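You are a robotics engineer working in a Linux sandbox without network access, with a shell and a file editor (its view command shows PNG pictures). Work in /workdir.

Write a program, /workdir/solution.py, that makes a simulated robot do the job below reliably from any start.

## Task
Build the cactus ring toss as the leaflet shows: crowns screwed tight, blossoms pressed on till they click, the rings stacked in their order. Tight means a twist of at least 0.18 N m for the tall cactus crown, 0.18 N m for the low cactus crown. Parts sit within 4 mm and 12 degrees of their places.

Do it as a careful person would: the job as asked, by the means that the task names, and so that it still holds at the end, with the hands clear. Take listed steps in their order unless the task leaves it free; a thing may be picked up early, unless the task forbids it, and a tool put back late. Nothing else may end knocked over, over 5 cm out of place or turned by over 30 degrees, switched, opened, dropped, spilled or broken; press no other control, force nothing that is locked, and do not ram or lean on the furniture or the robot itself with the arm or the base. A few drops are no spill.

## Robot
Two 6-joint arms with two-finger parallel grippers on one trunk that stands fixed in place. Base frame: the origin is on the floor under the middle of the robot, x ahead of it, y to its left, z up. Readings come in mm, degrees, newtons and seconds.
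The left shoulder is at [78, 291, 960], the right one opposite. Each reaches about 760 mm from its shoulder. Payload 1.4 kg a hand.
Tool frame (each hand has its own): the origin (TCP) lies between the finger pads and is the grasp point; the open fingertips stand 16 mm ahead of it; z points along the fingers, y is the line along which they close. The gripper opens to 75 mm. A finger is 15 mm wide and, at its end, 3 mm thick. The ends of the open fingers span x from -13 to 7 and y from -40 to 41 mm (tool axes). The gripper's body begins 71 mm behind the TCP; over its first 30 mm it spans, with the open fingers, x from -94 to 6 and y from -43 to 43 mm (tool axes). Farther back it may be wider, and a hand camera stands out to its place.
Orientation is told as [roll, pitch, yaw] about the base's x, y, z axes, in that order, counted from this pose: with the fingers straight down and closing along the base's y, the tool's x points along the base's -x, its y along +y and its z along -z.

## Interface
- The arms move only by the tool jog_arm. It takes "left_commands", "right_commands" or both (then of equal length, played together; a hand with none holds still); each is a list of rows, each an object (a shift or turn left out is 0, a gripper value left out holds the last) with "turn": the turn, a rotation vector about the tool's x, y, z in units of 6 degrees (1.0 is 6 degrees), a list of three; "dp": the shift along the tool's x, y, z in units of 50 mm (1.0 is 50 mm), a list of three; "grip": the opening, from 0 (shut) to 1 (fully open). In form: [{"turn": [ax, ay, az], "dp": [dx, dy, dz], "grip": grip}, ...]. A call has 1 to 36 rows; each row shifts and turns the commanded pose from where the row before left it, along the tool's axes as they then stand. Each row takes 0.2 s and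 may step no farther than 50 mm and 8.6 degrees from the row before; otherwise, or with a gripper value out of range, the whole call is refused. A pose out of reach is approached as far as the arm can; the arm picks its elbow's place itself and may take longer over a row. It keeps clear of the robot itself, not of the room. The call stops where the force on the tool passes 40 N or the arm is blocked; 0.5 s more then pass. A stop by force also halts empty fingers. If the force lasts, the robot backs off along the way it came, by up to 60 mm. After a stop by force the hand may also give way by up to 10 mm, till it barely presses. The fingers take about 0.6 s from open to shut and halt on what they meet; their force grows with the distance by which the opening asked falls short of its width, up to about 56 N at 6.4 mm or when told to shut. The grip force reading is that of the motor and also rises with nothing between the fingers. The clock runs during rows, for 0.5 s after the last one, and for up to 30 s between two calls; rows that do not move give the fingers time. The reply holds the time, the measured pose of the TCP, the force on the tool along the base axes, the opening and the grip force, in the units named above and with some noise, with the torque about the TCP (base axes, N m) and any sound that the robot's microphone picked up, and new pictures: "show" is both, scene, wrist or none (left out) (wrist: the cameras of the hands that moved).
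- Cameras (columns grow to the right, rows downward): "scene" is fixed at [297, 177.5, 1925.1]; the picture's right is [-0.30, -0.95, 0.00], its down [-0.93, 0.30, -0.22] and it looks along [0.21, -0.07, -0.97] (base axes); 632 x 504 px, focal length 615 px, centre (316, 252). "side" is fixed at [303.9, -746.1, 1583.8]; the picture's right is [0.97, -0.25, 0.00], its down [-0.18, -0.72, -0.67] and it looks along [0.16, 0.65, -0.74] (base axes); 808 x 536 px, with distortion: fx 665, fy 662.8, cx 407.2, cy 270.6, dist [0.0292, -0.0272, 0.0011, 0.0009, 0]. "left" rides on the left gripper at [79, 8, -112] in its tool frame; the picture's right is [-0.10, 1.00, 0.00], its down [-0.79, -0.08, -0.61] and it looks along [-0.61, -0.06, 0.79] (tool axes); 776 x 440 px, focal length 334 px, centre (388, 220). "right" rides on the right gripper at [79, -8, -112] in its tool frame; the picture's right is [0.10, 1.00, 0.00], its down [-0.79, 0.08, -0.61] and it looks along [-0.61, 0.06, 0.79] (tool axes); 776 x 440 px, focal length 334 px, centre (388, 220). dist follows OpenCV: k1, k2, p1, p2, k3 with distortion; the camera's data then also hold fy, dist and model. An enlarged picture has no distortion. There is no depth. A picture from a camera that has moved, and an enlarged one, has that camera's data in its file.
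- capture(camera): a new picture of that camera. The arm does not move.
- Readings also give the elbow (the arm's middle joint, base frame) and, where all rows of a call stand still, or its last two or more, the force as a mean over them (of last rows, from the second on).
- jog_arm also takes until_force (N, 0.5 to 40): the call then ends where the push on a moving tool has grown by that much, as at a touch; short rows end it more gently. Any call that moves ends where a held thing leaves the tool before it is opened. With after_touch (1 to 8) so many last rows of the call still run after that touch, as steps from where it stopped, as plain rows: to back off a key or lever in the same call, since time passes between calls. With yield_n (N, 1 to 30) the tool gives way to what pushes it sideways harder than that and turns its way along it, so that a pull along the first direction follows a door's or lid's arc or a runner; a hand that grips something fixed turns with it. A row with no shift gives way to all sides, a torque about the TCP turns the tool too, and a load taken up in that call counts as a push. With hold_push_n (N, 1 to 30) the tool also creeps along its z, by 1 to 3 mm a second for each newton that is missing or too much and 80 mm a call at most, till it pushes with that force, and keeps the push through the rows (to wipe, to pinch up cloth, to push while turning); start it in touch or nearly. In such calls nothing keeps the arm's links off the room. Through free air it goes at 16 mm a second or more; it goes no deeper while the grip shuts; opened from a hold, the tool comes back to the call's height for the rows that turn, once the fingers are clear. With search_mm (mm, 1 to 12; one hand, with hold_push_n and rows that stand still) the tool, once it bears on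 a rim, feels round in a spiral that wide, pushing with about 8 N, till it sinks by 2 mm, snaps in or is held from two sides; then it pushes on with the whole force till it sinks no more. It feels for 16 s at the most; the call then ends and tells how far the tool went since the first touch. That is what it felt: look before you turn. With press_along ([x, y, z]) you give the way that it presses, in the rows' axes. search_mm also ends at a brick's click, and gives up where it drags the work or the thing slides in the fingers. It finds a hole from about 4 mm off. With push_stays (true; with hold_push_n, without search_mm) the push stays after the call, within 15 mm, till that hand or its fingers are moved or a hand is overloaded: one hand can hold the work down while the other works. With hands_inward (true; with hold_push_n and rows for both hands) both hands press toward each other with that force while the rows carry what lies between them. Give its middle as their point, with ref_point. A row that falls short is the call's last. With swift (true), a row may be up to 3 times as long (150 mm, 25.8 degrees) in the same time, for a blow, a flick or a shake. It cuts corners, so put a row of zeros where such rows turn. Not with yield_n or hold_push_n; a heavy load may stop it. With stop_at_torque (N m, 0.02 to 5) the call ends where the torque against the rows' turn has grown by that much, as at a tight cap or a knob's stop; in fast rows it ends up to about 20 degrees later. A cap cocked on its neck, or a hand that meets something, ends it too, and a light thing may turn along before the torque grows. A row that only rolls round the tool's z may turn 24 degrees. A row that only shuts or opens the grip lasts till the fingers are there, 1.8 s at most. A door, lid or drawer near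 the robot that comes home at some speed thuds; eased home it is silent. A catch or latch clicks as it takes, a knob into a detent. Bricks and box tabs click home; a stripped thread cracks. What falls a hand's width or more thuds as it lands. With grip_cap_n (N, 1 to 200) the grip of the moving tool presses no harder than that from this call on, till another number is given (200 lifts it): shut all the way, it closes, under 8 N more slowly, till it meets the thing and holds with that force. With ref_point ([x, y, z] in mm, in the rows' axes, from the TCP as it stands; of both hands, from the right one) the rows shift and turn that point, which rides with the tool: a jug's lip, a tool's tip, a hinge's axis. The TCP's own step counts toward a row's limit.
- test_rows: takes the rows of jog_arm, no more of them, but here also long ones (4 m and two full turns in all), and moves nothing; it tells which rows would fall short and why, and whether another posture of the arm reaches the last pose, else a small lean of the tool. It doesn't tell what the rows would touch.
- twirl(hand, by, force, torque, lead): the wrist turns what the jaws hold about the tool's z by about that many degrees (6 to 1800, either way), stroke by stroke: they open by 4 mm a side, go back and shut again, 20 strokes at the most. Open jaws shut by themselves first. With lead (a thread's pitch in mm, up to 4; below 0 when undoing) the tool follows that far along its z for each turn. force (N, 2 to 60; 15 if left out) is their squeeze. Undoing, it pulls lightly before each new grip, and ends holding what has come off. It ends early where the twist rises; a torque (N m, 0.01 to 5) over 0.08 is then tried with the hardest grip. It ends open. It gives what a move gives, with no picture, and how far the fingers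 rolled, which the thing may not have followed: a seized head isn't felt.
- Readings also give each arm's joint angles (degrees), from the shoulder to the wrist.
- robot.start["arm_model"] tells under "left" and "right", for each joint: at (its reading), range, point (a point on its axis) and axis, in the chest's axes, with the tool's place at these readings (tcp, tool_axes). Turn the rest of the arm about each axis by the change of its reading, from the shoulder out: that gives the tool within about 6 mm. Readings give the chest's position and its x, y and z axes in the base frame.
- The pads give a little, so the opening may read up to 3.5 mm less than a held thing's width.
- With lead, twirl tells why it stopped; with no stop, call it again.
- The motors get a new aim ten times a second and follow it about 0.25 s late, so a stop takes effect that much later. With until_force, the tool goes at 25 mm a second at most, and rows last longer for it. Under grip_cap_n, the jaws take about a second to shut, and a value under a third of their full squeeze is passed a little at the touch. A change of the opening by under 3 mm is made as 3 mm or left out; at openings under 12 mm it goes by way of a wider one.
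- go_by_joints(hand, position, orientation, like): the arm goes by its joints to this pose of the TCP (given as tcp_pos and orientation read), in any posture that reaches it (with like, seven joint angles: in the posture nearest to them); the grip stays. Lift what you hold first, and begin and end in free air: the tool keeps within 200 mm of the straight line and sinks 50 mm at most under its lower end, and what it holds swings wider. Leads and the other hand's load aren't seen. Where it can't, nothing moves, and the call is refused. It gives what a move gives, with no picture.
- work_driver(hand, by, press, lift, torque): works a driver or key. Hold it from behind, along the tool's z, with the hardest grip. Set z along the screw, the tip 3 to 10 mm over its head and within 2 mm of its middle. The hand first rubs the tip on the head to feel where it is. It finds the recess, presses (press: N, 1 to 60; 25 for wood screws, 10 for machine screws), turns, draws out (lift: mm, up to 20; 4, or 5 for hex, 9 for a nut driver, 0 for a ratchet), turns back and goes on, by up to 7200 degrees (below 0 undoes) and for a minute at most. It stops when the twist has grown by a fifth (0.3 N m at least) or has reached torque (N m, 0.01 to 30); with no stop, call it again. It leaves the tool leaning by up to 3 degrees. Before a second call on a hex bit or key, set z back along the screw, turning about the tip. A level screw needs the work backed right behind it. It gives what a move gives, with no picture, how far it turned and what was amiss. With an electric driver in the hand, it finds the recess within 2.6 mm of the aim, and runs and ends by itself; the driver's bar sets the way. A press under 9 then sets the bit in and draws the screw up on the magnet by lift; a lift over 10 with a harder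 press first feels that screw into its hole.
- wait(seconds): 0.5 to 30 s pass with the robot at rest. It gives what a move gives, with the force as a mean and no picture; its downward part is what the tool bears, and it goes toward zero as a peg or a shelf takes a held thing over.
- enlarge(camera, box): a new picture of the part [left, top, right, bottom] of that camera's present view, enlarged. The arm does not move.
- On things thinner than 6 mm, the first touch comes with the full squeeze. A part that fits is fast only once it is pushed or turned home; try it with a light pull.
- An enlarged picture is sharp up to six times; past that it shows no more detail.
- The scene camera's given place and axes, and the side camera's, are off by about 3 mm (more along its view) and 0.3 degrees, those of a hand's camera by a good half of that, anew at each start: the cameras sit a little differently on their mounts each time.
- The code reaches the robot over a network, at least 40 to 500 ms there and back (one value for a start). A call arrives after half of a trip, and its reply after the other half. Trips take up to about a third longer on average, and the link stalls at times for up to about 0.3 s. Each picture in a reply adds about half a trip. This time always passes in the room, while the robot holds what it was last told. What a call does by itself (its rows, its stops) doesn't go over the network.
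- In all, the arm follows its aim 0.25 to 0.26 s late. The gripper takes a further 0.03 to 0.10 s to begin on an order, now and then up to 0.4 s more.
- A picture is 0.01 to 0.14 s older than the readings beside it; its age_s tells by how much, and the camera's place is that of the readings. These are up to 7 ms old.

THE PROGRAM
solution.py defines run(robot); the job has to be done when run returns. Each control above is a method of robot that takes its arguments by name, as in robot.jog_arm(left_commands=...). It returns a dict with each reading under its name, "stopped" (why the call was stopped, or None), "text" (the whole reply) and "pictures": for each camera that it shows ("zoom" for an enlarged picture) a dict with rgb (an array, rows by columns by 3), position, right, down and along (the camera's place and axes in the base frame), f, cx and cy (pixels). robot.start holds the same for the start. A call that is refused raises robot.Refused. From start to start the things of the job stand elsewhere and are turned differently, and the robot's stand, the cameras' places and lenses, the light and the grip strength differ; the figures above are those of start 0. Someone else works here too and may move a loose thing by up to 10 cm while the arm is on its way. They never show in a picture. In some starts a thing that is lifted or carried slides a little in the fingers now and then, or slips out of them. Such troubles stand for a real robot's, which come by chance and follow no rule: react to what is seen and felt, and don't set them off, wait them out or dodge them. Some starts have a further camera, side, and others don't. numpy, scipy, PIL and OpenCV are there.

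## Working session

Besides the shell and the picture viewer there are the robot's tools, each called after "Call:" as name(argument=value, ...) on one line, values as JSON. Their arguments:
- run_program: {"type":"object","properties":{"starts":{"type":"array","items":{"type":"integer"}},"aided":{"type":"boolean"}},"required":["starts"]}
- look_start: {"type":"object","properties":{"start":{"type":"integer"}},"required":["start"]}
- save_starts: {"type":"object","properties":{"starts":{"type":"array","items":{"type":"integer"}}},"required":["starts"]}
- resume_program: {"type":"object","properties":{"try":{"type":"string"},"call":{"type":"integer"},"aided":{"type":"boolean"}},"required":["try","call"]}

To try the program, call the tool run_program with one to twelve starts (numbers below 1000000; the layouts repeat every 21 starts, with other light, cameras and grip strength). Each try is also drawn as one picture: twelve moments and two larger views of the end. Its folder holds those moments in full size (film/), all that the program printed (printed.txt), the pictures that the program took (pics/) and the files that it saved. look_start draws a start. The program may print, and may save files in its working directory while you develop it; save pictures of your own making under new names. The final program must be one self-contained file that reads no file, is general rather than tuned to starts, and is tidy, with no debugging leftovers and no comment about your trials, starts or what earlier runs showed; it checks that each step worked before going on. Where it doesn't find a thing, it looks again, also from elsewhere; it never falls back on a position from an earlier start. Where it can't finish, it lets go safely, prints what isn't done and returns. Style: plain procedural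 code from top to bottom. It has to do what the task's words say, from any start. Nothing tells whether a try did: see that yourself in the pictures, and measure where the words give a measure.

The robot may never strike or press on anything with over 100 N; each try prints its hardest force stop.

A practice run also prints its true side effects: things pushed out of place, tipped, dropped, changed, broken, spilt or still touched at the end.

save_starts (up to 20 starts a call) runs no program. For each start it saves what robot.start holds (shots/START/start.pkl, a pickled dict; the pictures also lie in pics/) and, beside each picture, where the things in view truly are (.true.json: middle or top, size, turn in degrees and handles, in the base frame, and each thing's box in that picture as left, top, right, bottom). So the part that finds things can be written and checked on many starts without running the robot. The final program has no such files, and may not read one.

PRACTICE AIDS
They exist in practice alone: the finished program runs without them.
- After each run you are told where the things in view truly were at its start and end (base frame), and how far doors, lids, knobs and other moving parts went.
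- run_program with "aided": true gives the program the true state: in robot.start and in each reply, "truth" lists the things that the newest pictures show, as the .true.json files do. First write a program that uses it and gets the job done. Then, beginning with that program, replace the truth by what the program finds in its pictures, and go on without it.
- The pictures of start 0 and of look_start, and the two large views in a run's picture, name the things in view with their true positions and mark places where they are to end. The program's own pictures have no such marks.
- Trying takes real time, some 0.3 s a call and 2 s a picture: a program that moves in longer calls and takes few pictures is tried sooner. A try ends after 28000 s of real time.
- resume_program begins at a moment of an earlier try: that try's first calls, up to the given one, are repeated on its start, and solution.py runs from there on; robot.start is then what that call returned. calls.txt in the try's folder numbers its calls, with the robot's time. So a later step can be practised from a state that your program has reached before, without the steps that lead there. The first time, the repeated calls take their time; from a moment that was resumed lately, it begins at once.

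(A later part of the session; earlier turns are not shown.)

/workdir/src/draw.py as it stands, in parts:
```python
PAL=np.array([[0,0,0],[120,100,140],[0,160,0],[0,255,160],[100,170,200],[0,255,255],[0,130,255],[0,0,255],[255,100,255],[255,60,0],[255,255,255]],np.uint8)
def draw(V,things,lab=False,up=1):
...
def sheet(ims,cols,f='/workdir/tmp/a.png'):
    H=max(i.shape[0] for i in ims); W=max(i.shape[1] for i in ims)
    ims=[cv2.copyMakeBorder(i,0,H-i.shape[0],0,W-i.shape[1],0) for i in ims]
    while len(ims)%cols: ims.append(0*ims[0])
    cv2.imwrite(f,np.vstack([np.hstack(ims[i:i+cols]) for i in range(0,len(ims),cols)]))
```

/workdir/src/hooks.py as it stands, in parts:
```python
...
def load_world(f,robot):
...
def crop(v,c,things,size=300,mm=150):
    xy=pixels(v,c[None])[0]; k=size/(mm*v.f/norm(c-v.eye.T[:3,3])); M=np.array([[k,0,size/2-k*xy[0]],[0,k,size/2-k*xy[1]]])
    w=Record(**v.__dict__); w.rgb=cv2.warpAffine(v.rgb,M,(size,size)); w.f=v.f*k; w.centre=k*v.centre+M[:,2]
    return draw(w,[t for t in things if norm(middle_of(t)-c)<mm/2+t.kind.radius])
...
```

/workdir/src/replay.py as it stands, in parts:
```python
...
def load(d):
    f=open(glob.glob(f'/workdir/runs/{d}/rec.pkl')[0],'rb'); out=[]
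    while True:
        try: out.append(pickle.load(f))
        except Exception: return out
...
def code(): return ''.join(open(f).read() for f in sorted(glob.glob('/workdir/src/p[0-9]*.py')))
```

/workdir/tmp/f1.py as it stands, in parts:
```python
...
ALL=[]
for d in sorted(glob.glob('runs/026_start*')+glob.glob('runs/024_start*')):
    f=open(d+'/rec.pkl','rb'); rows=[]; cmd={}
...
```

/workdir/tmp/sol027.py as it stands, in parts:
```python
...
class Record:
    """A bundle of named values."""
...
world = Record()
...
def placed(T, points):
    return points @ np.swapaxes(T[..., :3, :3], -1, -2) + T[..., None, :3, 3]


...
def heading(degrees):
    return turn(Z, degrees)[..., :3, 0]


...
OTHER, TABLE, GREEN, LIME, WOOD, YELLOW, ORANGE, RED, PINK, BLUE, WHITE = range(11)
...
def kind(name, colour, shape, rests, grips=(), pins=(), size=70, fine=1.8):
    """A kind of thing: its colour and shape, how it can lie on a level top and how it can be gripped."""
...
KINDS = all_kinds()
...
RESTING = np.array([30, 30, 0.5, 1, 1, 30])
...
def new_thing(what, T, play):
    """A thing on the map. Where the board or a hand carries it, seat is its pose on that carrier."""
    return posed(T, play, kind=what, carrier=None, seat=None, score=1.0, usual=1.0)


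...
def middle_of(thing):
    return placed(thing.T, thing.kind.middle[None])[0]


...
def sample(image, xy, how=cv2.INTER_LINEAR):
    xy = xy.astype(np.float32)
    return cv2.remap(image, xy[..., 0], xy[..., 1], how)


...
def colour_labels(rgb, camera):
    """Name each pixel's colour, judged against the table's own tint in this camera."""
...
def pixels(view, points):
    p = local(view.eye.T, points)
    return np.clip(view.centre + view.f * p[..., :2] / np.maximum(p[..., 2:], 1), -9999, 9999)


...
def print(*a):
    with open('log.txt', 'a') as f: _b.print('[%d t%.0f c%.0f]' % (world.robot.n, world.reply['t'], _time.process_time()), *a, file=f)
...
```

```bash
cd /workdir; cat src/dev.py src/hooks.py src/t_part.py src/t_resume.py; cat tmp/w1.py tmp/w2.py; cat tmp/ev.sh tmp/lg.sh tmp/ov.py tmp/rep.py; nproc
```

```text
# ---- dev recorder
import builtins as _b, pickle as _pk, os as _os, time as _time, traceback as _tb, sys as _sys, re as _re
exec(open('/workdir/src/draw.py').read()); exec(open('/workdir/src/hooks.py').read())
_run = run
class _Rec:
    def __init__(s, robot):
        s.r = robot; s.Refused = robot.Refused; s.start = robot.start; s.f = open('rec.pkl', 'wb'); s.n = 0; s.put('start', {}, robot.start)
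    def put(s, name, kw, r):
        c = dict(r)
        if c.get('pictures'):
            c['pictures'] = {k: {**p, 'rgb': cv2.imencode('.png', p['rgb'], [cv2.IMWRITE_PNG_COMPRESSION, 1])[1]} for k, p in c['pictures'].items()}
        _pk.dump((name, kw, c), s.f); s.f.flush()
    def __getattr__(s, name):
        def call(**kw):
            s.n += 1
            try: r = getattr(s.r, name)(**kw)
            except s.Refused as e:
                s.put(name, kw, {'refused': str(e)}); raise
            s.put(name, kw, r)
            odd = [l for l in r['text'].split('\n') if not _re.match(r'(t:|left_|right_|chest|left joints|right joints|taken|enlarged)', l)]
            odd = [l for l in odd if not l.startswith('stops so')]
            if odd and name == 'jog_arm': print('  SAYS', odd)
            return r
        return call
def print(*a):
    with open('log.txt', 'a') as f: _b.print('[%d t%.0f c%.0f]' % (world.robot.n, world.reply['t'], _time.process_time()), *a, file=f)
def run(robot):
    np.set_printoptions(precision=1, suppress=True, linewidth=200)
    try: _run(_Rec(robot))
    except Exception:
        print(_tb.format_exc()); _b.print(_tb.format_exc()[-300:])
    _b.print(open('log.txt').read().strip().split('\n')[-1][:300])
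# dev hooks: logging, overlays, world snapshots
import pickle as _pk, os as _os, io as _io
SUMMARY=[]; QUIET=False
def START(): return int(_os.getcwd().split('start')[-1].split('_')[0])
class _P(_pk.Pickler):
    def persistent_id(s,o):
        if o is world.robot: return ('robot',)
        if isinstance(o,Record) and 'solid' in o.__dict__: return ('kind',o.name) if 'name' in o.__dict__ else ('box',float(o.half[1]))
        if isinstance(o,Record) and 'labels' in o.__dict__: return ('none',)
        if isinstance(o,np.ndarray):
            for n in ('FIXED','RESTING','LEVEL','LEANING','MOUNTED'):
                if o is globals()[n]: return ('g',n)
    def reducer_override(s,o):
        if isinstance(o,Record): return (dict,(),None,None,iter([('__r',1)]+list(o.__dict__.items())))
        return NotImplemented
def save_world(f,extra=None):
    d={k:v for k,v in world.__dict__.items() if k!='reply'}; d['t']=world.reply['t']
    _P(open(f,'wb')).dump((d,extra))
def load_world(f,robot):
    class U(_pk.Unpickler):
        def persistent_load(s,p):
            if p[0]=='robot': return robot
            if p[0]=='kind': return KINDS[p[1]]
            if p[0]=='g': return globals()[p[1]]
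            if p[0]=='box': return Record(solid=lambda a,b,c,h=p[1]:box_distance(a-.15*c-110,b,c-150,[114,h,150]),middle=np.array([130,0,150]),half=np.array([140,p[1],150]))
    memo={}
    def conv(o):
        if isinstance(o,dict):
            if id(o) in memo: return memo[id(o)]
            if '__r' in o:
                r=memo[id(o)]=Record(); r.__dict__.update({k:conv(v) for k,v in o.items() if k!='__r'}); return r
            return {k:conv(v) for k,v in o.items()}
        if isinstance(o,(list,tuple)): return type(o)(conv(v) for v in o)
        return o
    raw=U(open(f,'rb')).load(); d,extra=conv(raw); world.__dict__.update(d); world.reply={'t':d['t']}
    for t in world.things+world.fences: t.__dict__.setdefault('usual',1.0)
    if 'home' not in d: world.home=world.board.T[:3,3].copy()
    return extra
def crop(v,c,things,size=300,mm=150):
    xy=pixels(v,c[None])[0]; k=size/(mm*v.f/norm(c-v.eye.T[:3,3])); M=np.array([[k,0,size/2-k*xy[0]],[0,k,size/2-k*xy[1]]])
    w=Record(**v.__dict__); w.rgb=cv2.warpAffine(v.rgb,M,(size,size)); w.f=v.f*k; w.centre=k*v.centre+M[:,2]
    return draw(w,[t for t in things if norm(middle_of(t)-c)<mm/2+t.kind.radius])
def tyt(T): return 'y%.0f t%.0f s%.0f'%(bearing(T[:3,2]),np.degrees(np.arccos(-T[2,2])),np.degrees(np.arcsin(T[2,1])))
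def wrap(name,before=None,after=None):
    f=globals()[name]
    def g(*a,**k):
        if before: before(*a,**k)
        r=f(*a,**k)
        if after: after(r,*a,**k)
        return r
    globals()[name]=g
def _fit_after(r,views,things,scales=None,eyes=True,focus=None):
    if focus is not None and not QUIET:
        _os.makedirs('o',exist_ok=True); vs=[v for v in views if v is not world.overview and in_picture(v,focus)]
        _pk.dump(([(v.camera,cv2.imencode('.jpg',v.rgb,[1,95])[1],v.f,v.centre,v.eye.T) for v in vs],[(t.kind.name,t.T,t.score) for t in things],focus),open('o/%04d.pkl'%world.robot.n,'wb'))
        print('   fit eyes',*[gap(v.eye.T,v.eye.expected) for v in views if v.camera!='scene'],things[0].kind.name,'%.2f'%agreement(views,things[0])[0])
wrap('fit',after=_fit_after)
wrap('take',lambda w,ab:print(' take',w.arm.name,w.part.kind.name,middle_of(w.part),tyt(w.part.T@w.grip),'->','GOAL' if w.final else 'stage',w.to[:3,3],tyt(w.to@w.grip),'cost %.1f'%w.cost),
     lambda r,w,ab:print('   held',w.arm.opening))
def _sb(arm,*a): arm._g=arm.grasp
wrap('sight',_sb,lambda r,arm,focus,w=None:print('   sight slip',gap(arm.grasp,arm._g),'part-board',gap(inverse(world.board.T)@arm.held.T,np.eye(4))[:3],'up',arm.held.T[:2,2]*57.3,['%.2f'%agreement([v],world.board,.002)[0] for v in r] if w else ''))
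wrap('feel_round',after=lambda r,arm,place,w,**k:print('   felt',gap(held_pose(arm),place)))
wrap('lower',after=lambda r,arm,place,wiggle=0:print('   lower to %.1f'%(place[2,3]-world.table),r,'lag',gap(held_pose(arm),place),'F',world.reply[arm.name+'_ft_force']))
wrap('find_on_post',after=lambda r,step,spin,views:print('   on post',step.kind.name,gap(r.T,on_post(step,step.height,spin)),'%.2f'%r.score))
wrap('stroke',after=lambda r,arm,start,centre,sweep,pace,tq:print('   stroke %.0f'%r[0],r[1],pace,'board %.1f'%bearing(world.board.T[:3,0]),'z',['%.1f'%(t.T[2,3]-world.table) for t in assembly() if 'crown' in t.kind.name]))
wrap('plan_strokes',after=lambda r,c:r and print(' strokes',r.arm.name,tyt(c.T@r.grip),r.sweep))
wrap('read_hole',after=lambda r,v,t:print('   hole',middle_of(t),'%.1f'%r,'yaw %.1f'%wrapped(bearing(t.T[:3,0]),90)))
wrap('survey',after=lambda r:print(' survey',len(r),'things',len(world.things),'board',world.board and (world.board.T[:2,3],round(bearing(world.board.T[:3,0]),1)),[(t.kind.name,round(t.score,2)) for t in world.things if t.score<.8]))
wrap('press_home',after=lambda r,arm,T:print('   pressed',r))
wrap('drag',lambda w,ab:print(' drag',w.arm.name,w.part.kind.name,middle_of(w.part),tyt(w.part.T@w.grip),'at',w.grip[:3,3],'by',w.move,'press %.1f'%w.press))
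wrap('pull_board',lambda w,ab:print(' pull',w.arm.name,middle_of(w.part),tyt(w.part.T@w.grip),'by',w.move))
wrap('look_for',after=lambda r,arm,part:print('   looked for',middle_of(part),[(middle_of(t),'%.2f'%t.score) for t in loose_parts() if t.kind is part.kind]))
def _gb(r):
    if not QUIET: save_world('w_map.pkl')
    print('BEARINGS table %.1f'%world.table,*[(a.offsets,gap(a.base,a.shoulder)) for a in world.arms])
wrap('get_bearings',after=_gb)
_ls=leaflet_steps
def leaflet_steps():
    global STEPS
    STEPS=_ls(); return STEPS
def _co(step):
    if not QUIET: save_world('w_%02d.pkl'%STEPS.index(step),(world.robot.n,STEPS))
    print('STEP',STEPS.index(step),step.kind.name)
wrap('carry_out',_co,lambda r,step:SUMMARY.append('%d%s%s'%(STEPS.index(step),'' if step.done else 'FAIL','!'*world.mishaps)))


def run(robot):
    set_up(robot)
    steps = leaflet_steps()
    get_bearings()
    failed = set()
    for step in steps:
        if step.post not in failed:
            carry_out(step)
            if not step.done:
                failed.add(step.post)
                clear_hands()
    clear_hands()
    survey()
PATIENCE = 4


def run(robot):
    import json, sys, shutil, glob
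    sys.path.insert(0, '/workdir/src'); import replay as rp
    cfg = json.load(open('/workdir/tmp/resume.json'))
    R = rp.Replay(cfg['dir'], cfg['call']); live = robot.r
    class Switch:
        def __getattr__(s, name): return getattr(R if R.n < R.stop else live, name)
    robot.r = Switch(); robot.start = R.start; world.robot = robot
    for f in glob.glob('/workdir/runs/%s/w_*.pkl' % cfg['dir']): shutil.copy(f, '.')
    n, steps = load_world('w_%02d.pkl' % cfg['steps'][0], robot)
    robot.f = open('rec.pkl', 'wb')
    for item in R.L[:n + 1]: _pk.dump(item, robot.f)
    R.n = robot.n = n
    global STEPS
    STEPS = steps
    if cfg.get('hook'): exec(open('/workdir/' + cfg['hook']).read(), globals())
    for k in cfg['steps']:
        carry_out(steps[k])
        if not steps[k].done:
            break
    for arm in world.arms:
        park(arm)
PATIENCE = 2
import sys,pickle,glob; sys.path[:0]=['src']; from replay import *
exec(code()); H=open('src/hooks.py').read(); exec(H[:H.index('def tyt')])
import re
np.set_printoptions(precision=2,suppress=True,linewidth=200)
CASES=[]
for d in sorted(glob.glob('runs/027_start*')+glob.glob('runs/024_start*')):
    ns=[int(m.group(1)) for m in re.finditer(r'\[(\d+) [^\n]*fit eyes[^\n]*white ring',open(d+'/log.txt').read())]
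    if not ns: continue
    load_world(d+'/w_13.pkl',None); tints=world.tints
    vs,ts,c=pickle.load(open(d+'/o/%04d.pkl'%ns[0],'rb'))
    for cam,j,f,ce,T in vs[:1]+vs[-1:]:
        CASES.append((d[5:],cam,cv2.imdecode(j,1),f,ce,T,ts[0][1],{k:list(v) for k,v in tints.items()},world.table))
pickle.dump(CASES,open('tmp/white.pkl','wb'))
import sys,pickle,glob; sys.path[:0]=['src']; from replay import *
exec(code())
np.set_printoptions(precision=2,suppress=True,linewidth=200)
world.things=[]; ims=[]
for d,cam,rgb,f,ce,T,P,tints,table in pickle.load(open('tmp/white.pkl','rb')):
    world.tints=tints; world.table=table
    v=Record(camera=cam,eye=Record(T=T),rgb=rgb,labels=colour_labels(rgb,cam),outlines={},f=f,centre=ce); t=new_thing(KINDS['white ring'],P,RESTING)
    own,bare=cover(v,t); m=matches(v,[t],8)
    sc=agreement([v],t)[0]; u=new_thing(t.kind,shift([9,0,0])@P,RESTING)
    print(d,cam,'tint %.2f'%np.median(tints[cam],0)[0],'score %.2f own %.2f bare %.2f spill %.2f'%(sc,own,bare,spill(v,t,[])),np.percentile(m[0].miss,[10,30,50,70,90]) if m else '','off %.2f'%agreement([v],u)[0])
#!/bin/bash
# events only
for d in "$@"; do echo "== $d"; W=${W:-150} /workdir/tmp/lg.sh $d | grep -E '^\[[0-9]+ t[0-9]+\] +(SAYS|recover|Trace|pressed|[a-z ]+: )|^[A-Za-z]' | grep -v 'torque grew'; done
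#!/bin/bash
# lg.sh run_start [grep-v pattern]
sed 's/np.float64//g; s/array//g; s/  */ /g; s/\[ /[/g; s/ c[0-9]*\]/]/; s/ \]/]/g' /workdir/runs/$1/log.txt | cut -c1-${W:-190}
# overlays: ov.py run_start [mm=150] n1 n2 ...
import sys,pickle,glob; sys.path[:0]=['src']; from replay import *
exec(code()); exec(open('src/draw.py').read()); H=open('src/hooks.py').read(); exec(H[:H.index('def tyt')])
ims=[]; mm=150; size=300; raw=lab=False; world.tints={}
for a in sys.argv[1:]:
    if a.startswith('mm='): mm=int(a[3:])
    elif a.startswith('px='): size=int(a[3:])
    elif a=='raw': raw=True
    elif a=='lab': lab=True
    elif 'start' in a: d=a
    else:
        vs,ts,c=pickle.load(open('runs/%s/o/%04d.pkl'%(d,int(a)),'rb'))
        ts=[new_thing(KINDS[n],T,FIXED) for n,T,s in ts]
        for cam,j,f,ce,T in vs:
            im=crop(Record(rgb=cv2.imdecode(j,1),f=f,centre=ce,eye=Record(T=T)),c,[] if raw else ts,size,mm); im=im[::-1,::-1].copy() if cam!='scene' else im; cv2.putText(im,a+' '+cam,(2,size-4),0,.45,(255,255,255),1); ims.append(im)
            if lab:
                tf=glob.glob('runs/%s/w_map.pkl'%d)[0]; load_world(tf,None); L=PAL[colour_labels(cv2.imdecode(j,1),cam)][...,::-1].copy(); ims.append(crop(Record(rgb=L,f=f,centre=ce,eye=Record(T=T)),c,[],size,mm)[::-1,::-1])
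sheet(ims,min(len(ims),1200//size))
def edit(f,*pairs):
    s=open('/workdir/src/'+f).read()
    for a,b in zip(pairs[::2],pairs[1::2]):
        assert s.count(a)==1,(s.count(a),a); s=s.replace(a,b)
    open('/workdir/src/'+f,'w').write(s)
def swap(f,name,new):
    import re
    s=open('/workdir/src/'+f).read(); a=s.index('def '+name+'('); m=re.search(r'\n\n\n',s[a:]); b=a+m.start()+1 if m else len(s)
    open('/workdir/src/'+f,'w').write(s[:a]+new.lstrip('\n')+s[b:])
2
```

```bash
cd /workdir; python tmp/w2.py; cat src/draw.py | head -30; grep -n "white ring" runs/027_start69/log.txt | cut -c1-160 | head
```

```text
024_start10 scene tint 0.22 score 0.79 own 0.98 bare 0.02 spill 0.00 [-1.97 -0.12 -0.    0.14  0.36] off 0.04
024_start10 right tint 0.16 score 0.99 own 0.99 bare 0.00 spill 0.00 [0.   0.09 0.16 0.22 0.31] off 0.06
024_start23 scene tint 0.13 score 0.99 own 1.00 bare 0.00 spill 0.00 [0.07 0.16 0.21 0.27 0.42] off 0.03
024_start23 right tint 0.17 score 0.96 own 0.93 bare 0.00 spill 0.00 [-2.64 -0.03  0.07  0.15  0.27] off 0.11
024_start33 scene tint 0.14 score 0.93 own 1.00 bare 0.00 spill 0.00 [-0.63 -0.12 -0.04  0.08  0.18] off 0.03
024_start33 right tint 0.17 score 0.89 own 0.96 bare 0.02 spill 0.00 [-1.57 -0.17 -0.02  0.07  0.28] off 0.04
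024_start35 scene tint 0.18 score 0.98 own 1.00 bare 0.00 spill 0.00 [-0.02  0.09  0.17  0.22  0.36] off 0.03
024_start35 right tint 0.19 score 0.95 own 1.00 bare 0.00 spill 0.00 [-0.32 -0.05  0.1   0.15  0.24] off 0.05
027_start63 scene tint 0.16 score 0.90 own 0.99 bare 0.01 spill 0.00 [-0.53  0.06  0.16  0.28  0.54] off 0.04
027_start63 right tint 0.17 score 0.96 own 0.99 bare 0.00 spill 0.00 [-0.05  0.06  0.11  0.17  0.31] off 0.05
027_start64 scene tint 0.12 score 0.98 own 1.00 bare 0.00 spill 0.00 [-0.21  0.01  0.09  0.15  0.24] off 0.04
027_start64 right tint 0.14 score 0.87 own 0.90 bare 0.04 spill 0.00 [-2.75 -0.2  -0.04  0.07  0.21] off 0.10
027_start67 scene tint 0.17 score 0.99 own 1.00 bare 0.00 spill 0.00 [0.05 0.16 0.25 0.31 0.36] off 0.03
027_start67 right tint 0.18 score 0.97 own 0.89 bare 0.00 spill 0.00 [-3.13 -0.12  0.    0.08  0.15] off 0.13
027_start68 scene tint 0.19 score 0.99 own 1.00 bare 0.00 spill 0.00 [-0.22 -0.02  0.1   0.19  0.29] off 0.03
027_start68 right tint 0.13 score 0.86 own 0.95 bare 0.03 spill 0.00 [-1.6  -0.28 -0.11 -0.01  0.13] off 0.09
027_start69 scene tint 0.16 score 0.71 own 0.95 bare 0.04 spill 0.00 [-2.37 -0.62 -0.16 -0.02  0.17] off 0.03
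027_start69 right tint 0.12 score 0.00 own 0.01 bare 0.99 spill 0.00  off 0.00
027_start71 scene tint 0.17 score 0.84 own 0.98 bare 0.02 spill 0.00 [-1.57 -0.12 -0.    0.13  0.24] off 0.04
027_start71 right tint 0.18 score 0.91 own 0.97 bare 0.02 spill 0.00 [-1.14 -0.22 -0.    0.07  0.17] off 0.09
027_start72 scene tint 0.16 score 0.98 own 1.00 bare 0.00 spill 0.00 [-0.23  0.06  0.14  0.2   0.31] off 0.04
027_start72 right tint 0.20 score 0.94 own 0.95 bare 0.00 spill 0.00 [-1.78 -0.27 -0.03  0.08  0.19] off 0.11
027_start74 scene tint 0.14 score 0.94 own 1.00 bare 0.00 spill 0.00 [-0.62  0.    0.07  0.16  0.28] off 0.04
027_start74 right tint 0.14 score 0.91 own 0.96 bare 0.00 spill 0.00 [-1.33 -0.41 -0.12 -0.03  0.11] off 0.06
027_start76 scene tint 0.23 score 0.99 own 1.00 bare 0.00 spill 0.00 [0.03 0.14 0.18 0.28 0.42] off 0.04
027_start76 right tint 0.20 score 0.96 own 0.95 bare 0.00 spill 0.00 [-0.75 -0.15  0.02  0.16  0.25] off 0.09
027_start79 scene tint 0.17 score 0.84 own 0.97 bare 0.03 spill 0.00 [-1.74  0.02  0.13  0.22  0.37] off 0.03
027_start79 right tint 0.17 score 0.99 own 1.00 bare 0.00 spill 0.00 [-0.11  0.05  0.16  0.23  0.32] off 0.04
027_start81 scene tint 0.11 score 0.88 own 1.00 bare 0.00 spill 0.00 [-1.27 -0.12  0.08  0.21  0.62] off 0.03
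027_start81 right tint 0.14 score 0.99 own 1.00 bare 0.00 spill 0.00 [-0.03  0.05  0.13  0.19  0.29] off 0.04
027_start82 scene tint 0.19 score 0.80 own 0.97 bare 0.03 spill 0.00 [-1.93 -0.16 -0.01  0.14  0.27] off 0.03
027_start82 right tint 0.22 score 0.64 own 0.86 bare 0.13 spill 0.00 [-3.77 -0.39  0.04  0.17  0.26] off 0.04
PAL=np.array([[0,0,0],[120,100,140],[0,160,0],[0,255,160],[100,170,200],[0,255,255],[0,130,255],[0,0,255],[255,100,255],[255,60,0],[255,255,255]],np.uint8)
def draw(V,things,lab=False,up=1):
    im=PAL[V.labels] if lab else V.rgb[:,:,::-1].copy()
    im=cv2.resize(im,None,fx=up,fy=up,interpolation=cv2.INTER_LINEAR)
    for t in things:
        P=placed(t.T,t.kind.skin); N=slope(t.kind.shape,t.kind.skin)@t.T[:3,:3].T
        d=P-V.eye.T[:3,3]; d/=norm(d,axis=1)[:,None]
        P=P[local(V.eye.T,P)[:,2]>20]
        if not len(P): continue
        xy=(pixels(V,P)+.5)*up-.5; lo=np.maximum(xy.min(0)-3,0).astype(int); hi=np.minimum(xy.max(0)+4,im.shape[1::-1]).astype(int)
        if (hi-lo<3).any(): continue
        st=2 if (hi-lo).prod()>100000 else 1
        g=np.stack(np.meshgrid(np.arange(lo[0],hi[0],st),np.arange(lo[1],hi[1],st)),-1)
        R=rays(V,(g.reshape(-1,2)+.5)/up-.5); m=np.concatenate([graze(t,V.eye.T[:3,3],R[i:i+3000])[0]<0 for i in range(0,len(R),3000)]).reshape(g.shape[:2]).astype('u1')
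        for c in cv2.findContours(m,cv2.RETR_LIST,cv2.CHAIN_APPROX_NONE)[0]:
            for x,y in c[::2,0]*st+lo: im[y,x]=(0,0,255) if t.kind.colour!=RED else (255,255,0)
        cv2.putText(im,'%s%.0f'%(t.kind.name[:2]+t.kind.name.split()[-1][0],t.score*100)+('L' if t.play is LEANING else ''),(int(lo[0]),int(lo[1])),0,.38,(0,255,255),1)
    return im
def sheet(ims,cols,f='/workdir/tmp/a.png'):
    H=max(i.shape[0] for i in ims); W=max(i.shape[1] for i in ims)
    ims=[cv2.copyMakeBorder(i,0,H-i.shape[0],0,W-i.shape[1],0) for i in ims]
    while len(ims)%cols: ims.append(0*ims[0])
    cv2.imwrite(f,np.vstack([np.hstack(ims[i:i+cols]) for i in range(0,len(ims),cols)]))
1:[11 t10 c10]  survey 9 things 15 board (array([589.1,  57.9]), np.float64(90.1)) [('white ring', np.float64(0.71))]
4:[42 t96 c67]  survey 1 things 17 board (array([587.2,  55. ]), np.float64(-89.9)) [('white ring', np.float64(0.78))]
25:[93 t224 c79]  survey 1 things 17 board (array([587.1,  55. ]), np.float64(-89.9)) [('white ring', np.float64(0.78))]
45:[141 t317 c88]  survey 1 things 17 board (array([587.1,  55.1]), np.float64(-89.9)) [('white ring', np.float64(0.78))]
60:[189 t408 c97]  survey 1 things 17 board (array([587.1,  54.8]), np.float64(-89.9)) [('white ring', np.float64(0.78))]
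66:[209 t447 c101]  survey 1 things 17 board (array([587.,  55.]), np.float64(-89.9)) [('white ring', np.float64(0.78))]
72:[230 t496 c108]  survey 2 things 17 board (array([587. ,  54.8]), np.float64(-89.9)) [('white ring', np.float64(0.78))]
77:[248 t533 c110]  survey 2 things 17 board (array([587. ,  54.7]), np.float64(-89.9)) [('white ring', np.float64(0.78))]
83:[266 t580 c116]  survey 3 things 17 board (array([587. ,  54.8]), np.float64(-89.9)) [('white ring', np.float64(0.71))]
98:[304 t664 c123]  survey 1 things 17 board (array([586.9,  55.1]), np.float64(-90.0)) [('white ring', np.float64(0.71))]
```

```bash
cd /workdir; cat > tmp/w3.py <<'E'
import sys,pickle,glob; sys.path[:0]=['src']; from replay import *
exec(code()); exec(open('src/draw.py').read()); H=open('src/hooks.py').read(); exec(H[:H.index('def tyt')])
np.set_printoptions(precision=2,suppress=True,linewidth=200)
world.things=[]; ims=[]
for d,cam,rgb,f,ce,T,P,tints,table in pickle.load(open('tmp/white.pkl','rb')):
    world.tints=tints; world.table=table
    v=Record(camera=cam,eye=Record(T=T),rgb=rgb,labels=colour_labels(rgb,cam),outlines={},f=f,centre=ce); t=new_thing(KINDS['white ring'],P,RESTING)
    logs=np.log(cv2.GaussianBlur(rgb,(0,0),.8).astype(np.float32)+4); U=logs[...,0]-logs[...,1]; V=logs[...,2]-logs[...,1]; L=logs[...,1]
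    xy=pixels(v,placed(P,t.kind.probes))[None]; c=middle_of(t)
    ar=pixels(v,c+heading(np.arange(0,360,5))*75-[0,0,17])[None]; tb=sample(v.labels,ar,0)[0]==TABLE
    tu=np.median(tints[cam],0)
    if d[:3]=='027': print(d[4:],cam,'tint',tu,'ring u',np.percentile(sample(U,xy),[10,50,90]),'v %.2f'%np.median(sample(V,xy)),'L',np.percentile(sample(L,xy),[10,50,90]),'| table u',np.percentile(sample(U,ar)[0,tb],[5,50,95]) if tb.sum()>3 else '','v %.2f'%np.median(sample(V,ar)[0,tb]),'L %.2f'%np.median(sample(L,ar)[0,tb]))
    if d[-2:] in ('69','82'):
        ims.append(crop(v,c,[],300,160)); w=Record(**v.__dict__); w.rgb=PAL[v.labels][...,::-1].copy(); ims.append(crop(w,c,[],300,160))
sheet(ims,4)
E
python tmp/w3.py
```

```text
start63 scene tint [ 0.16 -0.04] ring u [-0.03 -0.01  0.01] v -0.03 L [4.94 5.11 5.28] | table u [0.14 0.15 0.16] v -0.03 L 4.80
start63 right tint [ 0.17 -0.05] ring u [-0.04 -0.01  0.02] v -0.03 L [4.96 5.17 5.41] | table u [0.15 0.18 0.19] v -0.05 L 4.81
start64 scene tint [0.12 0.04] ring u [-0.06 -0.04 -0.03] v 0.02 L [5.17 5.28 5.34] | table u [0.1  0.11 0.15] v 0.03 L 5.02
start64 right tint [0.14 0.04] ring u [-0.03 -0.01  0.01] v 0.00 L [4.83 5.3  5.42] | table u [0.1  0.14 0.17] v 0.02 L 5.06
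start67 scene tint [ 0.17 -0.04] ring u [-0.02 -0.01  0.01] v -0.05 L [5.16 5.27 5.41] | table u [0.15 0.16 0.17] v -0.04 L 5.01
start67 right tint [ 0.18 -0.01] ring u [-0.03 -0.01  0.01] v -0.05 L [4.53 5.15 5.3 ] | table u [0.15 0.16 0.17] v -0.03 L 4.85
start68 scene tint [ 0.19 -0.03] ring u [0.02 0.03 0.04] v -0.05 L [5.06 5.13 5.23] | table u [0.19 0.2  0.22] v -0.04 L 4.83
start68 right tint [ 0.13 -0.01] ring u [-0.06 -0.04 -0.01] v -0.05 L [4.68 5.02 5.27] | table u [0.09 0.13 0.2 ] v -0.03 L 4.82
start69 scene tint [ 0.16 -0.04] ring u [-0.01  0.    0.04] v -0.04 L [4.8  5.15 5.21] | table u [0.15 0.16 0.17] v -0.03 L 4.91
start69 right tint [ 0.12 -0.1 ] ring u [0.04 0.06 0.09] v -0.07 L [4.62 5.07 5.25] | table u [0.19 0.23 0.23] v -0.06 L 4.95
start71 scene tint [ 0.17 -0.02] ring u [-0.02  0.01  0.04] v -0.02 L [5.03 5.23 5.36] | table u [0.16 0.17 0.19] v -0.01 L 4.98
start71 right tint [ 0.18 -0.05] ring u [-0.04 -0.01  0.03] v -0.03 L [4.7  5.12 5.23] | table u [0.15 0.17 0.18] v -0.03 L 4.82
start72 scene tint [ 0.16 -0.02] ring u [-0.04 -0.02  0.01] v -0.02 L [5.11 5.2  5.28] | table u [0.14 0.15 0.16] v -0.01 L 4.93
start72 right tint [ 0.2  -0.05] ring u [-0.01  0.01  0.05] v -0.05 L [4.64 5.11 5.23] | table u [0.17 0.19 0.21] v -0.04 L 4.84
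start74 scene tint [ 0.14 -0.02] ring u [-0.03 -0.01  0.  ] v -0.03 L [5.19 5.29 5.38] | table u [0.14 0.15 0.16] v -0.02 L 4.99
start74 right tint [ 0.14 -0.02] ring u [-0.03 -0.01  0.  ] v -0.04 L [4.75 5.15 5.3 ] | table u [0.12 0.15 0.17] v -0.02 L 4.92
start76 scene tint [ 0.23 -0.06] ring u [0.01 0.03 0.05] v -0.06 L [4.97 5.05 5.21] | table u [0.2  0.21 0.26] v -0.06 L 4.73
start76 right tint [ 0.2  -0.08] ring u [-0.04 -0.02  0.01] v -0.08 L [4.64 5.09 5.26] | table u [0.15 0.17 0.2 ] v -0.09 L 4.72
start79 scene tint [ 0.17 -0.06] ring u [-0.02  0.01  0.04] v -0.07 L [4.91 5.24 5.38] | table u [0.15 0.17 0.18] v -0.08 L 5.01
start79 right tint [ 0.17 -0.06] ring u [-0.04 -0.02  0.01] v -0.06 L [4.81 5.08 5.23] | table u [0.16 0.16 0.17] v -0.07 L 4.75
start81 scene tint [ 0.11 -0.01] ring u [-0.05 -0.04 -0.02] v -0.03 L [5.03 5.23 5.36] | table u [0.11 0.12 0.13] v -0.03 L 4.96
start81 right tint [ 0.14 -0.02] ring u [-0.05 -0.03 -0.02] v -0.05 L [5.12 5.32 5.5 ] | table u [0.13 0.14 0.14] v -0.05 L 4.99
start82 scene tint [ 0.19 -0.06] ring u [0.01 0.03 0.06] v -0.05 L [4.97 5.19 5.32] | table u [0.16 0.19 0.2 ] v -0.04 L 4.95
start82 right tint [ 0.22 -0.1 ] ring u [0.03 0.05 0.12] v -0.08 L [4.65 5.15 5.32] | table u [0.17 0.21 0.22] v -0.06 L 5.01
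```

View /workdir/tmp/a.png

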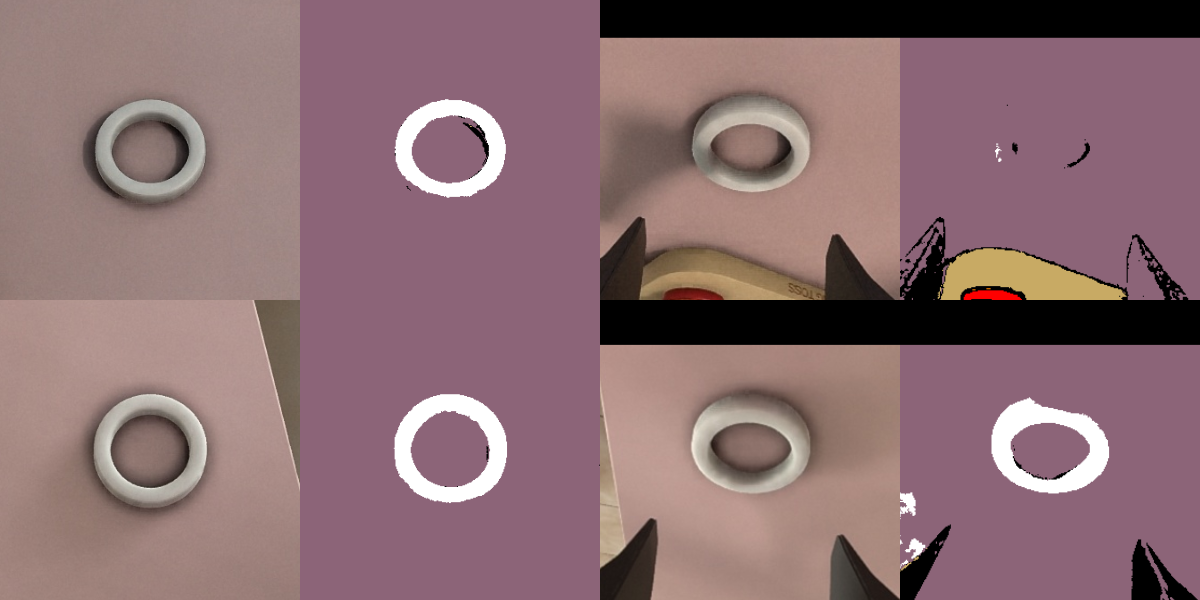

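```bash
cd /workdir; cat src/replay.py; cat > tmp/w4.py <<'E'
import sys,pickle,glob; sys.path[:0]=['src']; from replay import *
np.set_printoptions(precision=2,suppress=True,linewidth=220)
for d,cam,rgb,f,ce,T,P,tints,table in pickle.load(open('tmp/white.pkl','rb')):
    if cam=='right' and d[:3]=='027':
        for c in ('right','left'):
            t=np.array(tints[c]); print(d,c,len(t),'u',np.percentile(t[:,0],[0,10,50,90,100]),'v',np.percentile(t[:,1],[0,10,50,90,100]))
        if d[-2:]=='69': print(np.array(tints['right']).T)
E
python tmp/w4.py
```

```text
import pickle,sys,glob,time,numpy as np,cv2
np.set_printoptions(precision=1,suppress=True,linewidth=220)
def load(d):
    f=open(glob.glob(f'/workdir/runs/{d}/rec.pkl')[0],'rb'); out=[]
    while True:
        try: out.append(pickle.load(f))
        except Exception: return out
def unpack(r):
    r=dict(r)
    if r.get('pictures'): r['pictures']={k:{**p,'rgb':cv2.imdecode(p['rgb'],1)} for k,p in r['pictures'].items()}
    return r
class End(BaseException): pass
class Replay:
    class Refused(Exception): pass
    def __init__(s,d,stop=None): s.L=load(d); s.start=unpack(s.L[0][2]); s.n=0; s.stop=stop or len(s.L)-1
    def __getattr__(s,name):
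        def call(**kw):
            if s.n>=s.stop: raise End('stop at %d'%s.n)
            s.n+=1
            if s.L[s.n][0]!=name: raise End('diverged at %d: %s vs %s'%(s.n,name,s.L[s.n][0]))
            if 'refused' in s.L[s.n][2]: raise s.Refused(s.L[s.n][2]['refused'])
            return unpack(s.L[s.n][2])
        return call
def code(): return ''.join(open(f).read() for f in sorted(glob.glob('/workdir/src/p[0-9]*.py')))
027_start63 right 76 u [0.16 0.16 0.17 0.2  0.21] v [-0.09 -0.07 -0.05 -0.03 -0.03]
027_start63 left 81 u [0.1  0.1  0.12 0.16 0.17] v [-0.05 -0.03 -0.02 -0.01  0.01]
027_start64 right 88 u [0.08 0.12 0.14 0.14 0.14] v [-0.07 -0.03  0.04  0.05  0.06]
027_start64 left 85 u [0.09 0.12 0.15 0.16 0.17] v [-0.11 -0.1  -0.01  0.02  0.03]
027_start67 right 86 u [0.1  0.13 0.18 0.18 0.18] v [-0.11 -0.09 -0.01 -0.01 -0.01]
027_start67 left 101 u [0.08 0.14 0.18 0.19 0.22] v [-0.16 -0.14 -0.05 -0.02 -0.02]
027_start68 right 93 u [0.09 0.12 0.13 0.14 0.16] v [-0.14 -0.06 -0.01  0.    0.  ]
027_start68 left 92 u [0.09 0.11 0.12 0.14 0.2 ] v [-0.15 -0.04 -0.02  0.01  0.02]
027_start69 right 83 u [0.07 0.07 0.12 0.24 0.25] v [-0.15 -0.12 -0.1  -0.08 -0.07]
027_start69 left 89 u [0.07 0.1  0.19 0.22 0.23] v [-0.15 -0.1  -0.06 -0.05 -0.04]
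[[ 0.22  0.22  0.23  0.22  0.22  0.22  0.22  0.22  0.22  0.24  0.22  0.09  0.22  0.08  0.09  0.09  0.12  0.13  0.09  0.09  0.08  0.1   0.08  0.07  0.08  0.08  0.25  0.25  0.24  0.24  0.22  0.25  0.24  0.08  0.24  0.23
   0.09  0.09  0.08  0.22  0.24  0.15  0.24  0.17  0.24  0.23  0.08  0.07  0.07  0.07  0.08  0.08  0.07  0.07  0.07  0.07  0.07  0.07  0.07  0.24  0.24  0.24  0.23  0.21  0.09  0.09  0.08  0.08  0.09  0.12  0.13  0.12
   0.17  0.22  0.14  0.14  0.13  0.11  0.11  0.12  0.09  0.08  0.08]
 [-0.08 -0.08 -0.07 -0.08 -0.07 -0.08 -0.08 -0.1  -0.1  -0.1  -0.1  -0.11 -0.08 -0.1  -0.1  -0.1  -0.1  -0.09 -0.1  -0.1  -0.1  -0.1  -0.11 -0.11 -0.11 -0.11 -0.08 -0.09 -0.09 -0.1  -0.1  -0.09 -0.09 -0.11 -0.09 -0.1
  -0.11 -0.11 -0.11 -0.1  -0.09 -0.11 -0.09 -0.11 -0.09 -0.08 -0.11 -0.12 -0.12 -0.12 -0.11 -0.12 -0.12 -0.12 -0.12 -0.12 -0.12 -0.12 -0.12 -0.09 -0.09 -0.1  -0.1  -0.1  -0.11 -0.11 -0.11 -0.11 -0.11 -0.09 -0.09 -0.09
  -0.1  -0.07 -0.11 -0.11 -0.1  -0.11 -0.15 -0.11 -0.12 -0.11 -0.12]]
027_start71 right 100 u [0.08 0.13 0.18 0.19 0.19] v [-0.15 -0.08 -0.05 -0.03 -0.02]
027_start71 left 84 u [0.09 0.16 0.16 0.17 0.19] v [-0.14 -0.06 -0.04 -0.03 -0.03]
027_start72 right 79 u [0.09 0.15 0.2  0.21 0.21] v [-0.13 -0.09 -0.05 -0.04 -0.03]
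027_start72 left 80 u [0.1  0.14 0.2  0.23 0.23] v [-0.16 -0.13 -0.05 -0.04 -0.03]
027_start74 right 77 u [0.1  0.13 0.14 0.15 0.16] v [-0.15 -0.11 -0.02 -0.01 -0.01]
027_start74 left 80 u [0.09 0.1  0.13 0.14 0.15] v [-0.15 -0.12 -0.01  0.01  0.02]
027_start76 right 90 u [0.09 0.11 0.2  0.21 0.22] v [-0.11 -0.1  -0.08 -0.07 -0.06]
027_start76 left 79 u [0.1  0.18 0.2  0.24 0.25] v [-0.16 -0.12 -0.08 -0.06 -0.05]
027_start79 right 79 u [0.11 0.15 0.17 0.18 0.19] v [-0.1  -0.09 -0.06 -0.05 -0.04]
027_start79 left 81 u [0.1  0.18 0.2  0.22 0.22] v [-0.15 -0.09 -0.07 -0.06 -0.04]
027_start81 right 73 u [0.1  0.12 0.14 0.15 0.15] v [-0.1  -0.08 -0.02 -0.02 -0.01]
027_start81 left 81 u [0.1  0.11 0.12 0.14 0.14] v [-0.07 -0.06 -0.04 -0.01 -0.01]
027_start82 right 89 u [0.2  0.21 0.22 0.23 0.24] v [-0.11 -0.1  -0.1  -0.09 -0.08]
027_start82 left 98 u [0.1  0.2  0.21 0.23 0.25] v [-0.16 -0.09 -0.08 -0.07 -0.06]
```

```bash
cd /workdir; cat > tmp/w5.py <<'E'
import sys,pickle,glob; sys.path[:0]=['src']; from replay import *
exec(code()); H=open('src/hooks.py').read(); exec(H[:H.index('def tyt')])
np.set_printoptions(precision=2,suppress=True,linewidth=220)
for d in sorted(glob.glob('runs/027_start*')+glob.glob('runs/026_start*'))[::2]:
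    load_world(d+'/w_map.pkl',None)
    print(d[5:],*['| %s %d '%(c[0],len(t))+' '.join('%d'%(100*x[0]) for x in t[:12]) for c,t in world.tints.items()])
E
python tmp/w5.py
```

```text
026_start42 | s 13 10 9 9 9 10 10 9 9 12 12 12 11 | l 7 9 9 8 9 8 9 9 | r 7 11 11 10 10 10 10 11
026_start46 | s 12 17 17 18 18 17 16 18 18 16 19 17 16 | l 7 19 19 16 16 16 16 17 | r 7 17 18 18 19 17 18 17
026_start48 | s 12 13 13 13 13 13 13 14 16 14 13 12 12 | l 7 18 19 15 15 16 16 18 | r 7 17 17 20 19 19 20 17
026_start54 | s 14 19 20 18 19 17 17 24 19 17 18 22 19 | l 7 18 18 16 15 13 14 18 | r 7 22 24 24 23 22 23 23
026_start57 | s 13 18 17 17 19 17 17 16 17 17 19 18 18 | l 5 16 16 16 16 17 | r 7 18 19 18 19 18 18 18
027_start64 | s 13 11 11 14 11 13 11 12 13 11 13 12 12 | l 7 14 14 13 14 14 13 14 | r 6 14 12 13 12 13 13
027_start68 | s 13 19 19 17 22 19 19 17 19 18 19 23 18 | l 7 12 19 12 12 10 11 12 | r 7 12 14 12 13 11 13 12
027_start71 | s 13 17 16 16 16 18 16 19 16 18 19 17 16 | l 7 19 18 17 17 16 17 18 | r 7 17 16 16 17 16 16 16
027_start74 | s 12 13 13 13 14 13 13 14 16 17 14 14 14 | l 6 14 13 12 13 12 12 | r 7 13 14 14 15 13 13 14
027_start79 | s 14 16 20 15 16 15 16 16 16 16 16 16 17 | l 6 21 19 19 19 19 20 | r 7 15 15 15 16 15 16 15
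027_start82 | s 15 19 19 22 18 18 17 18 18 18 18 20 22 | l 7 22 22 20 22 21 20 22 | r 7 22 22 20 21 20 20 22
```

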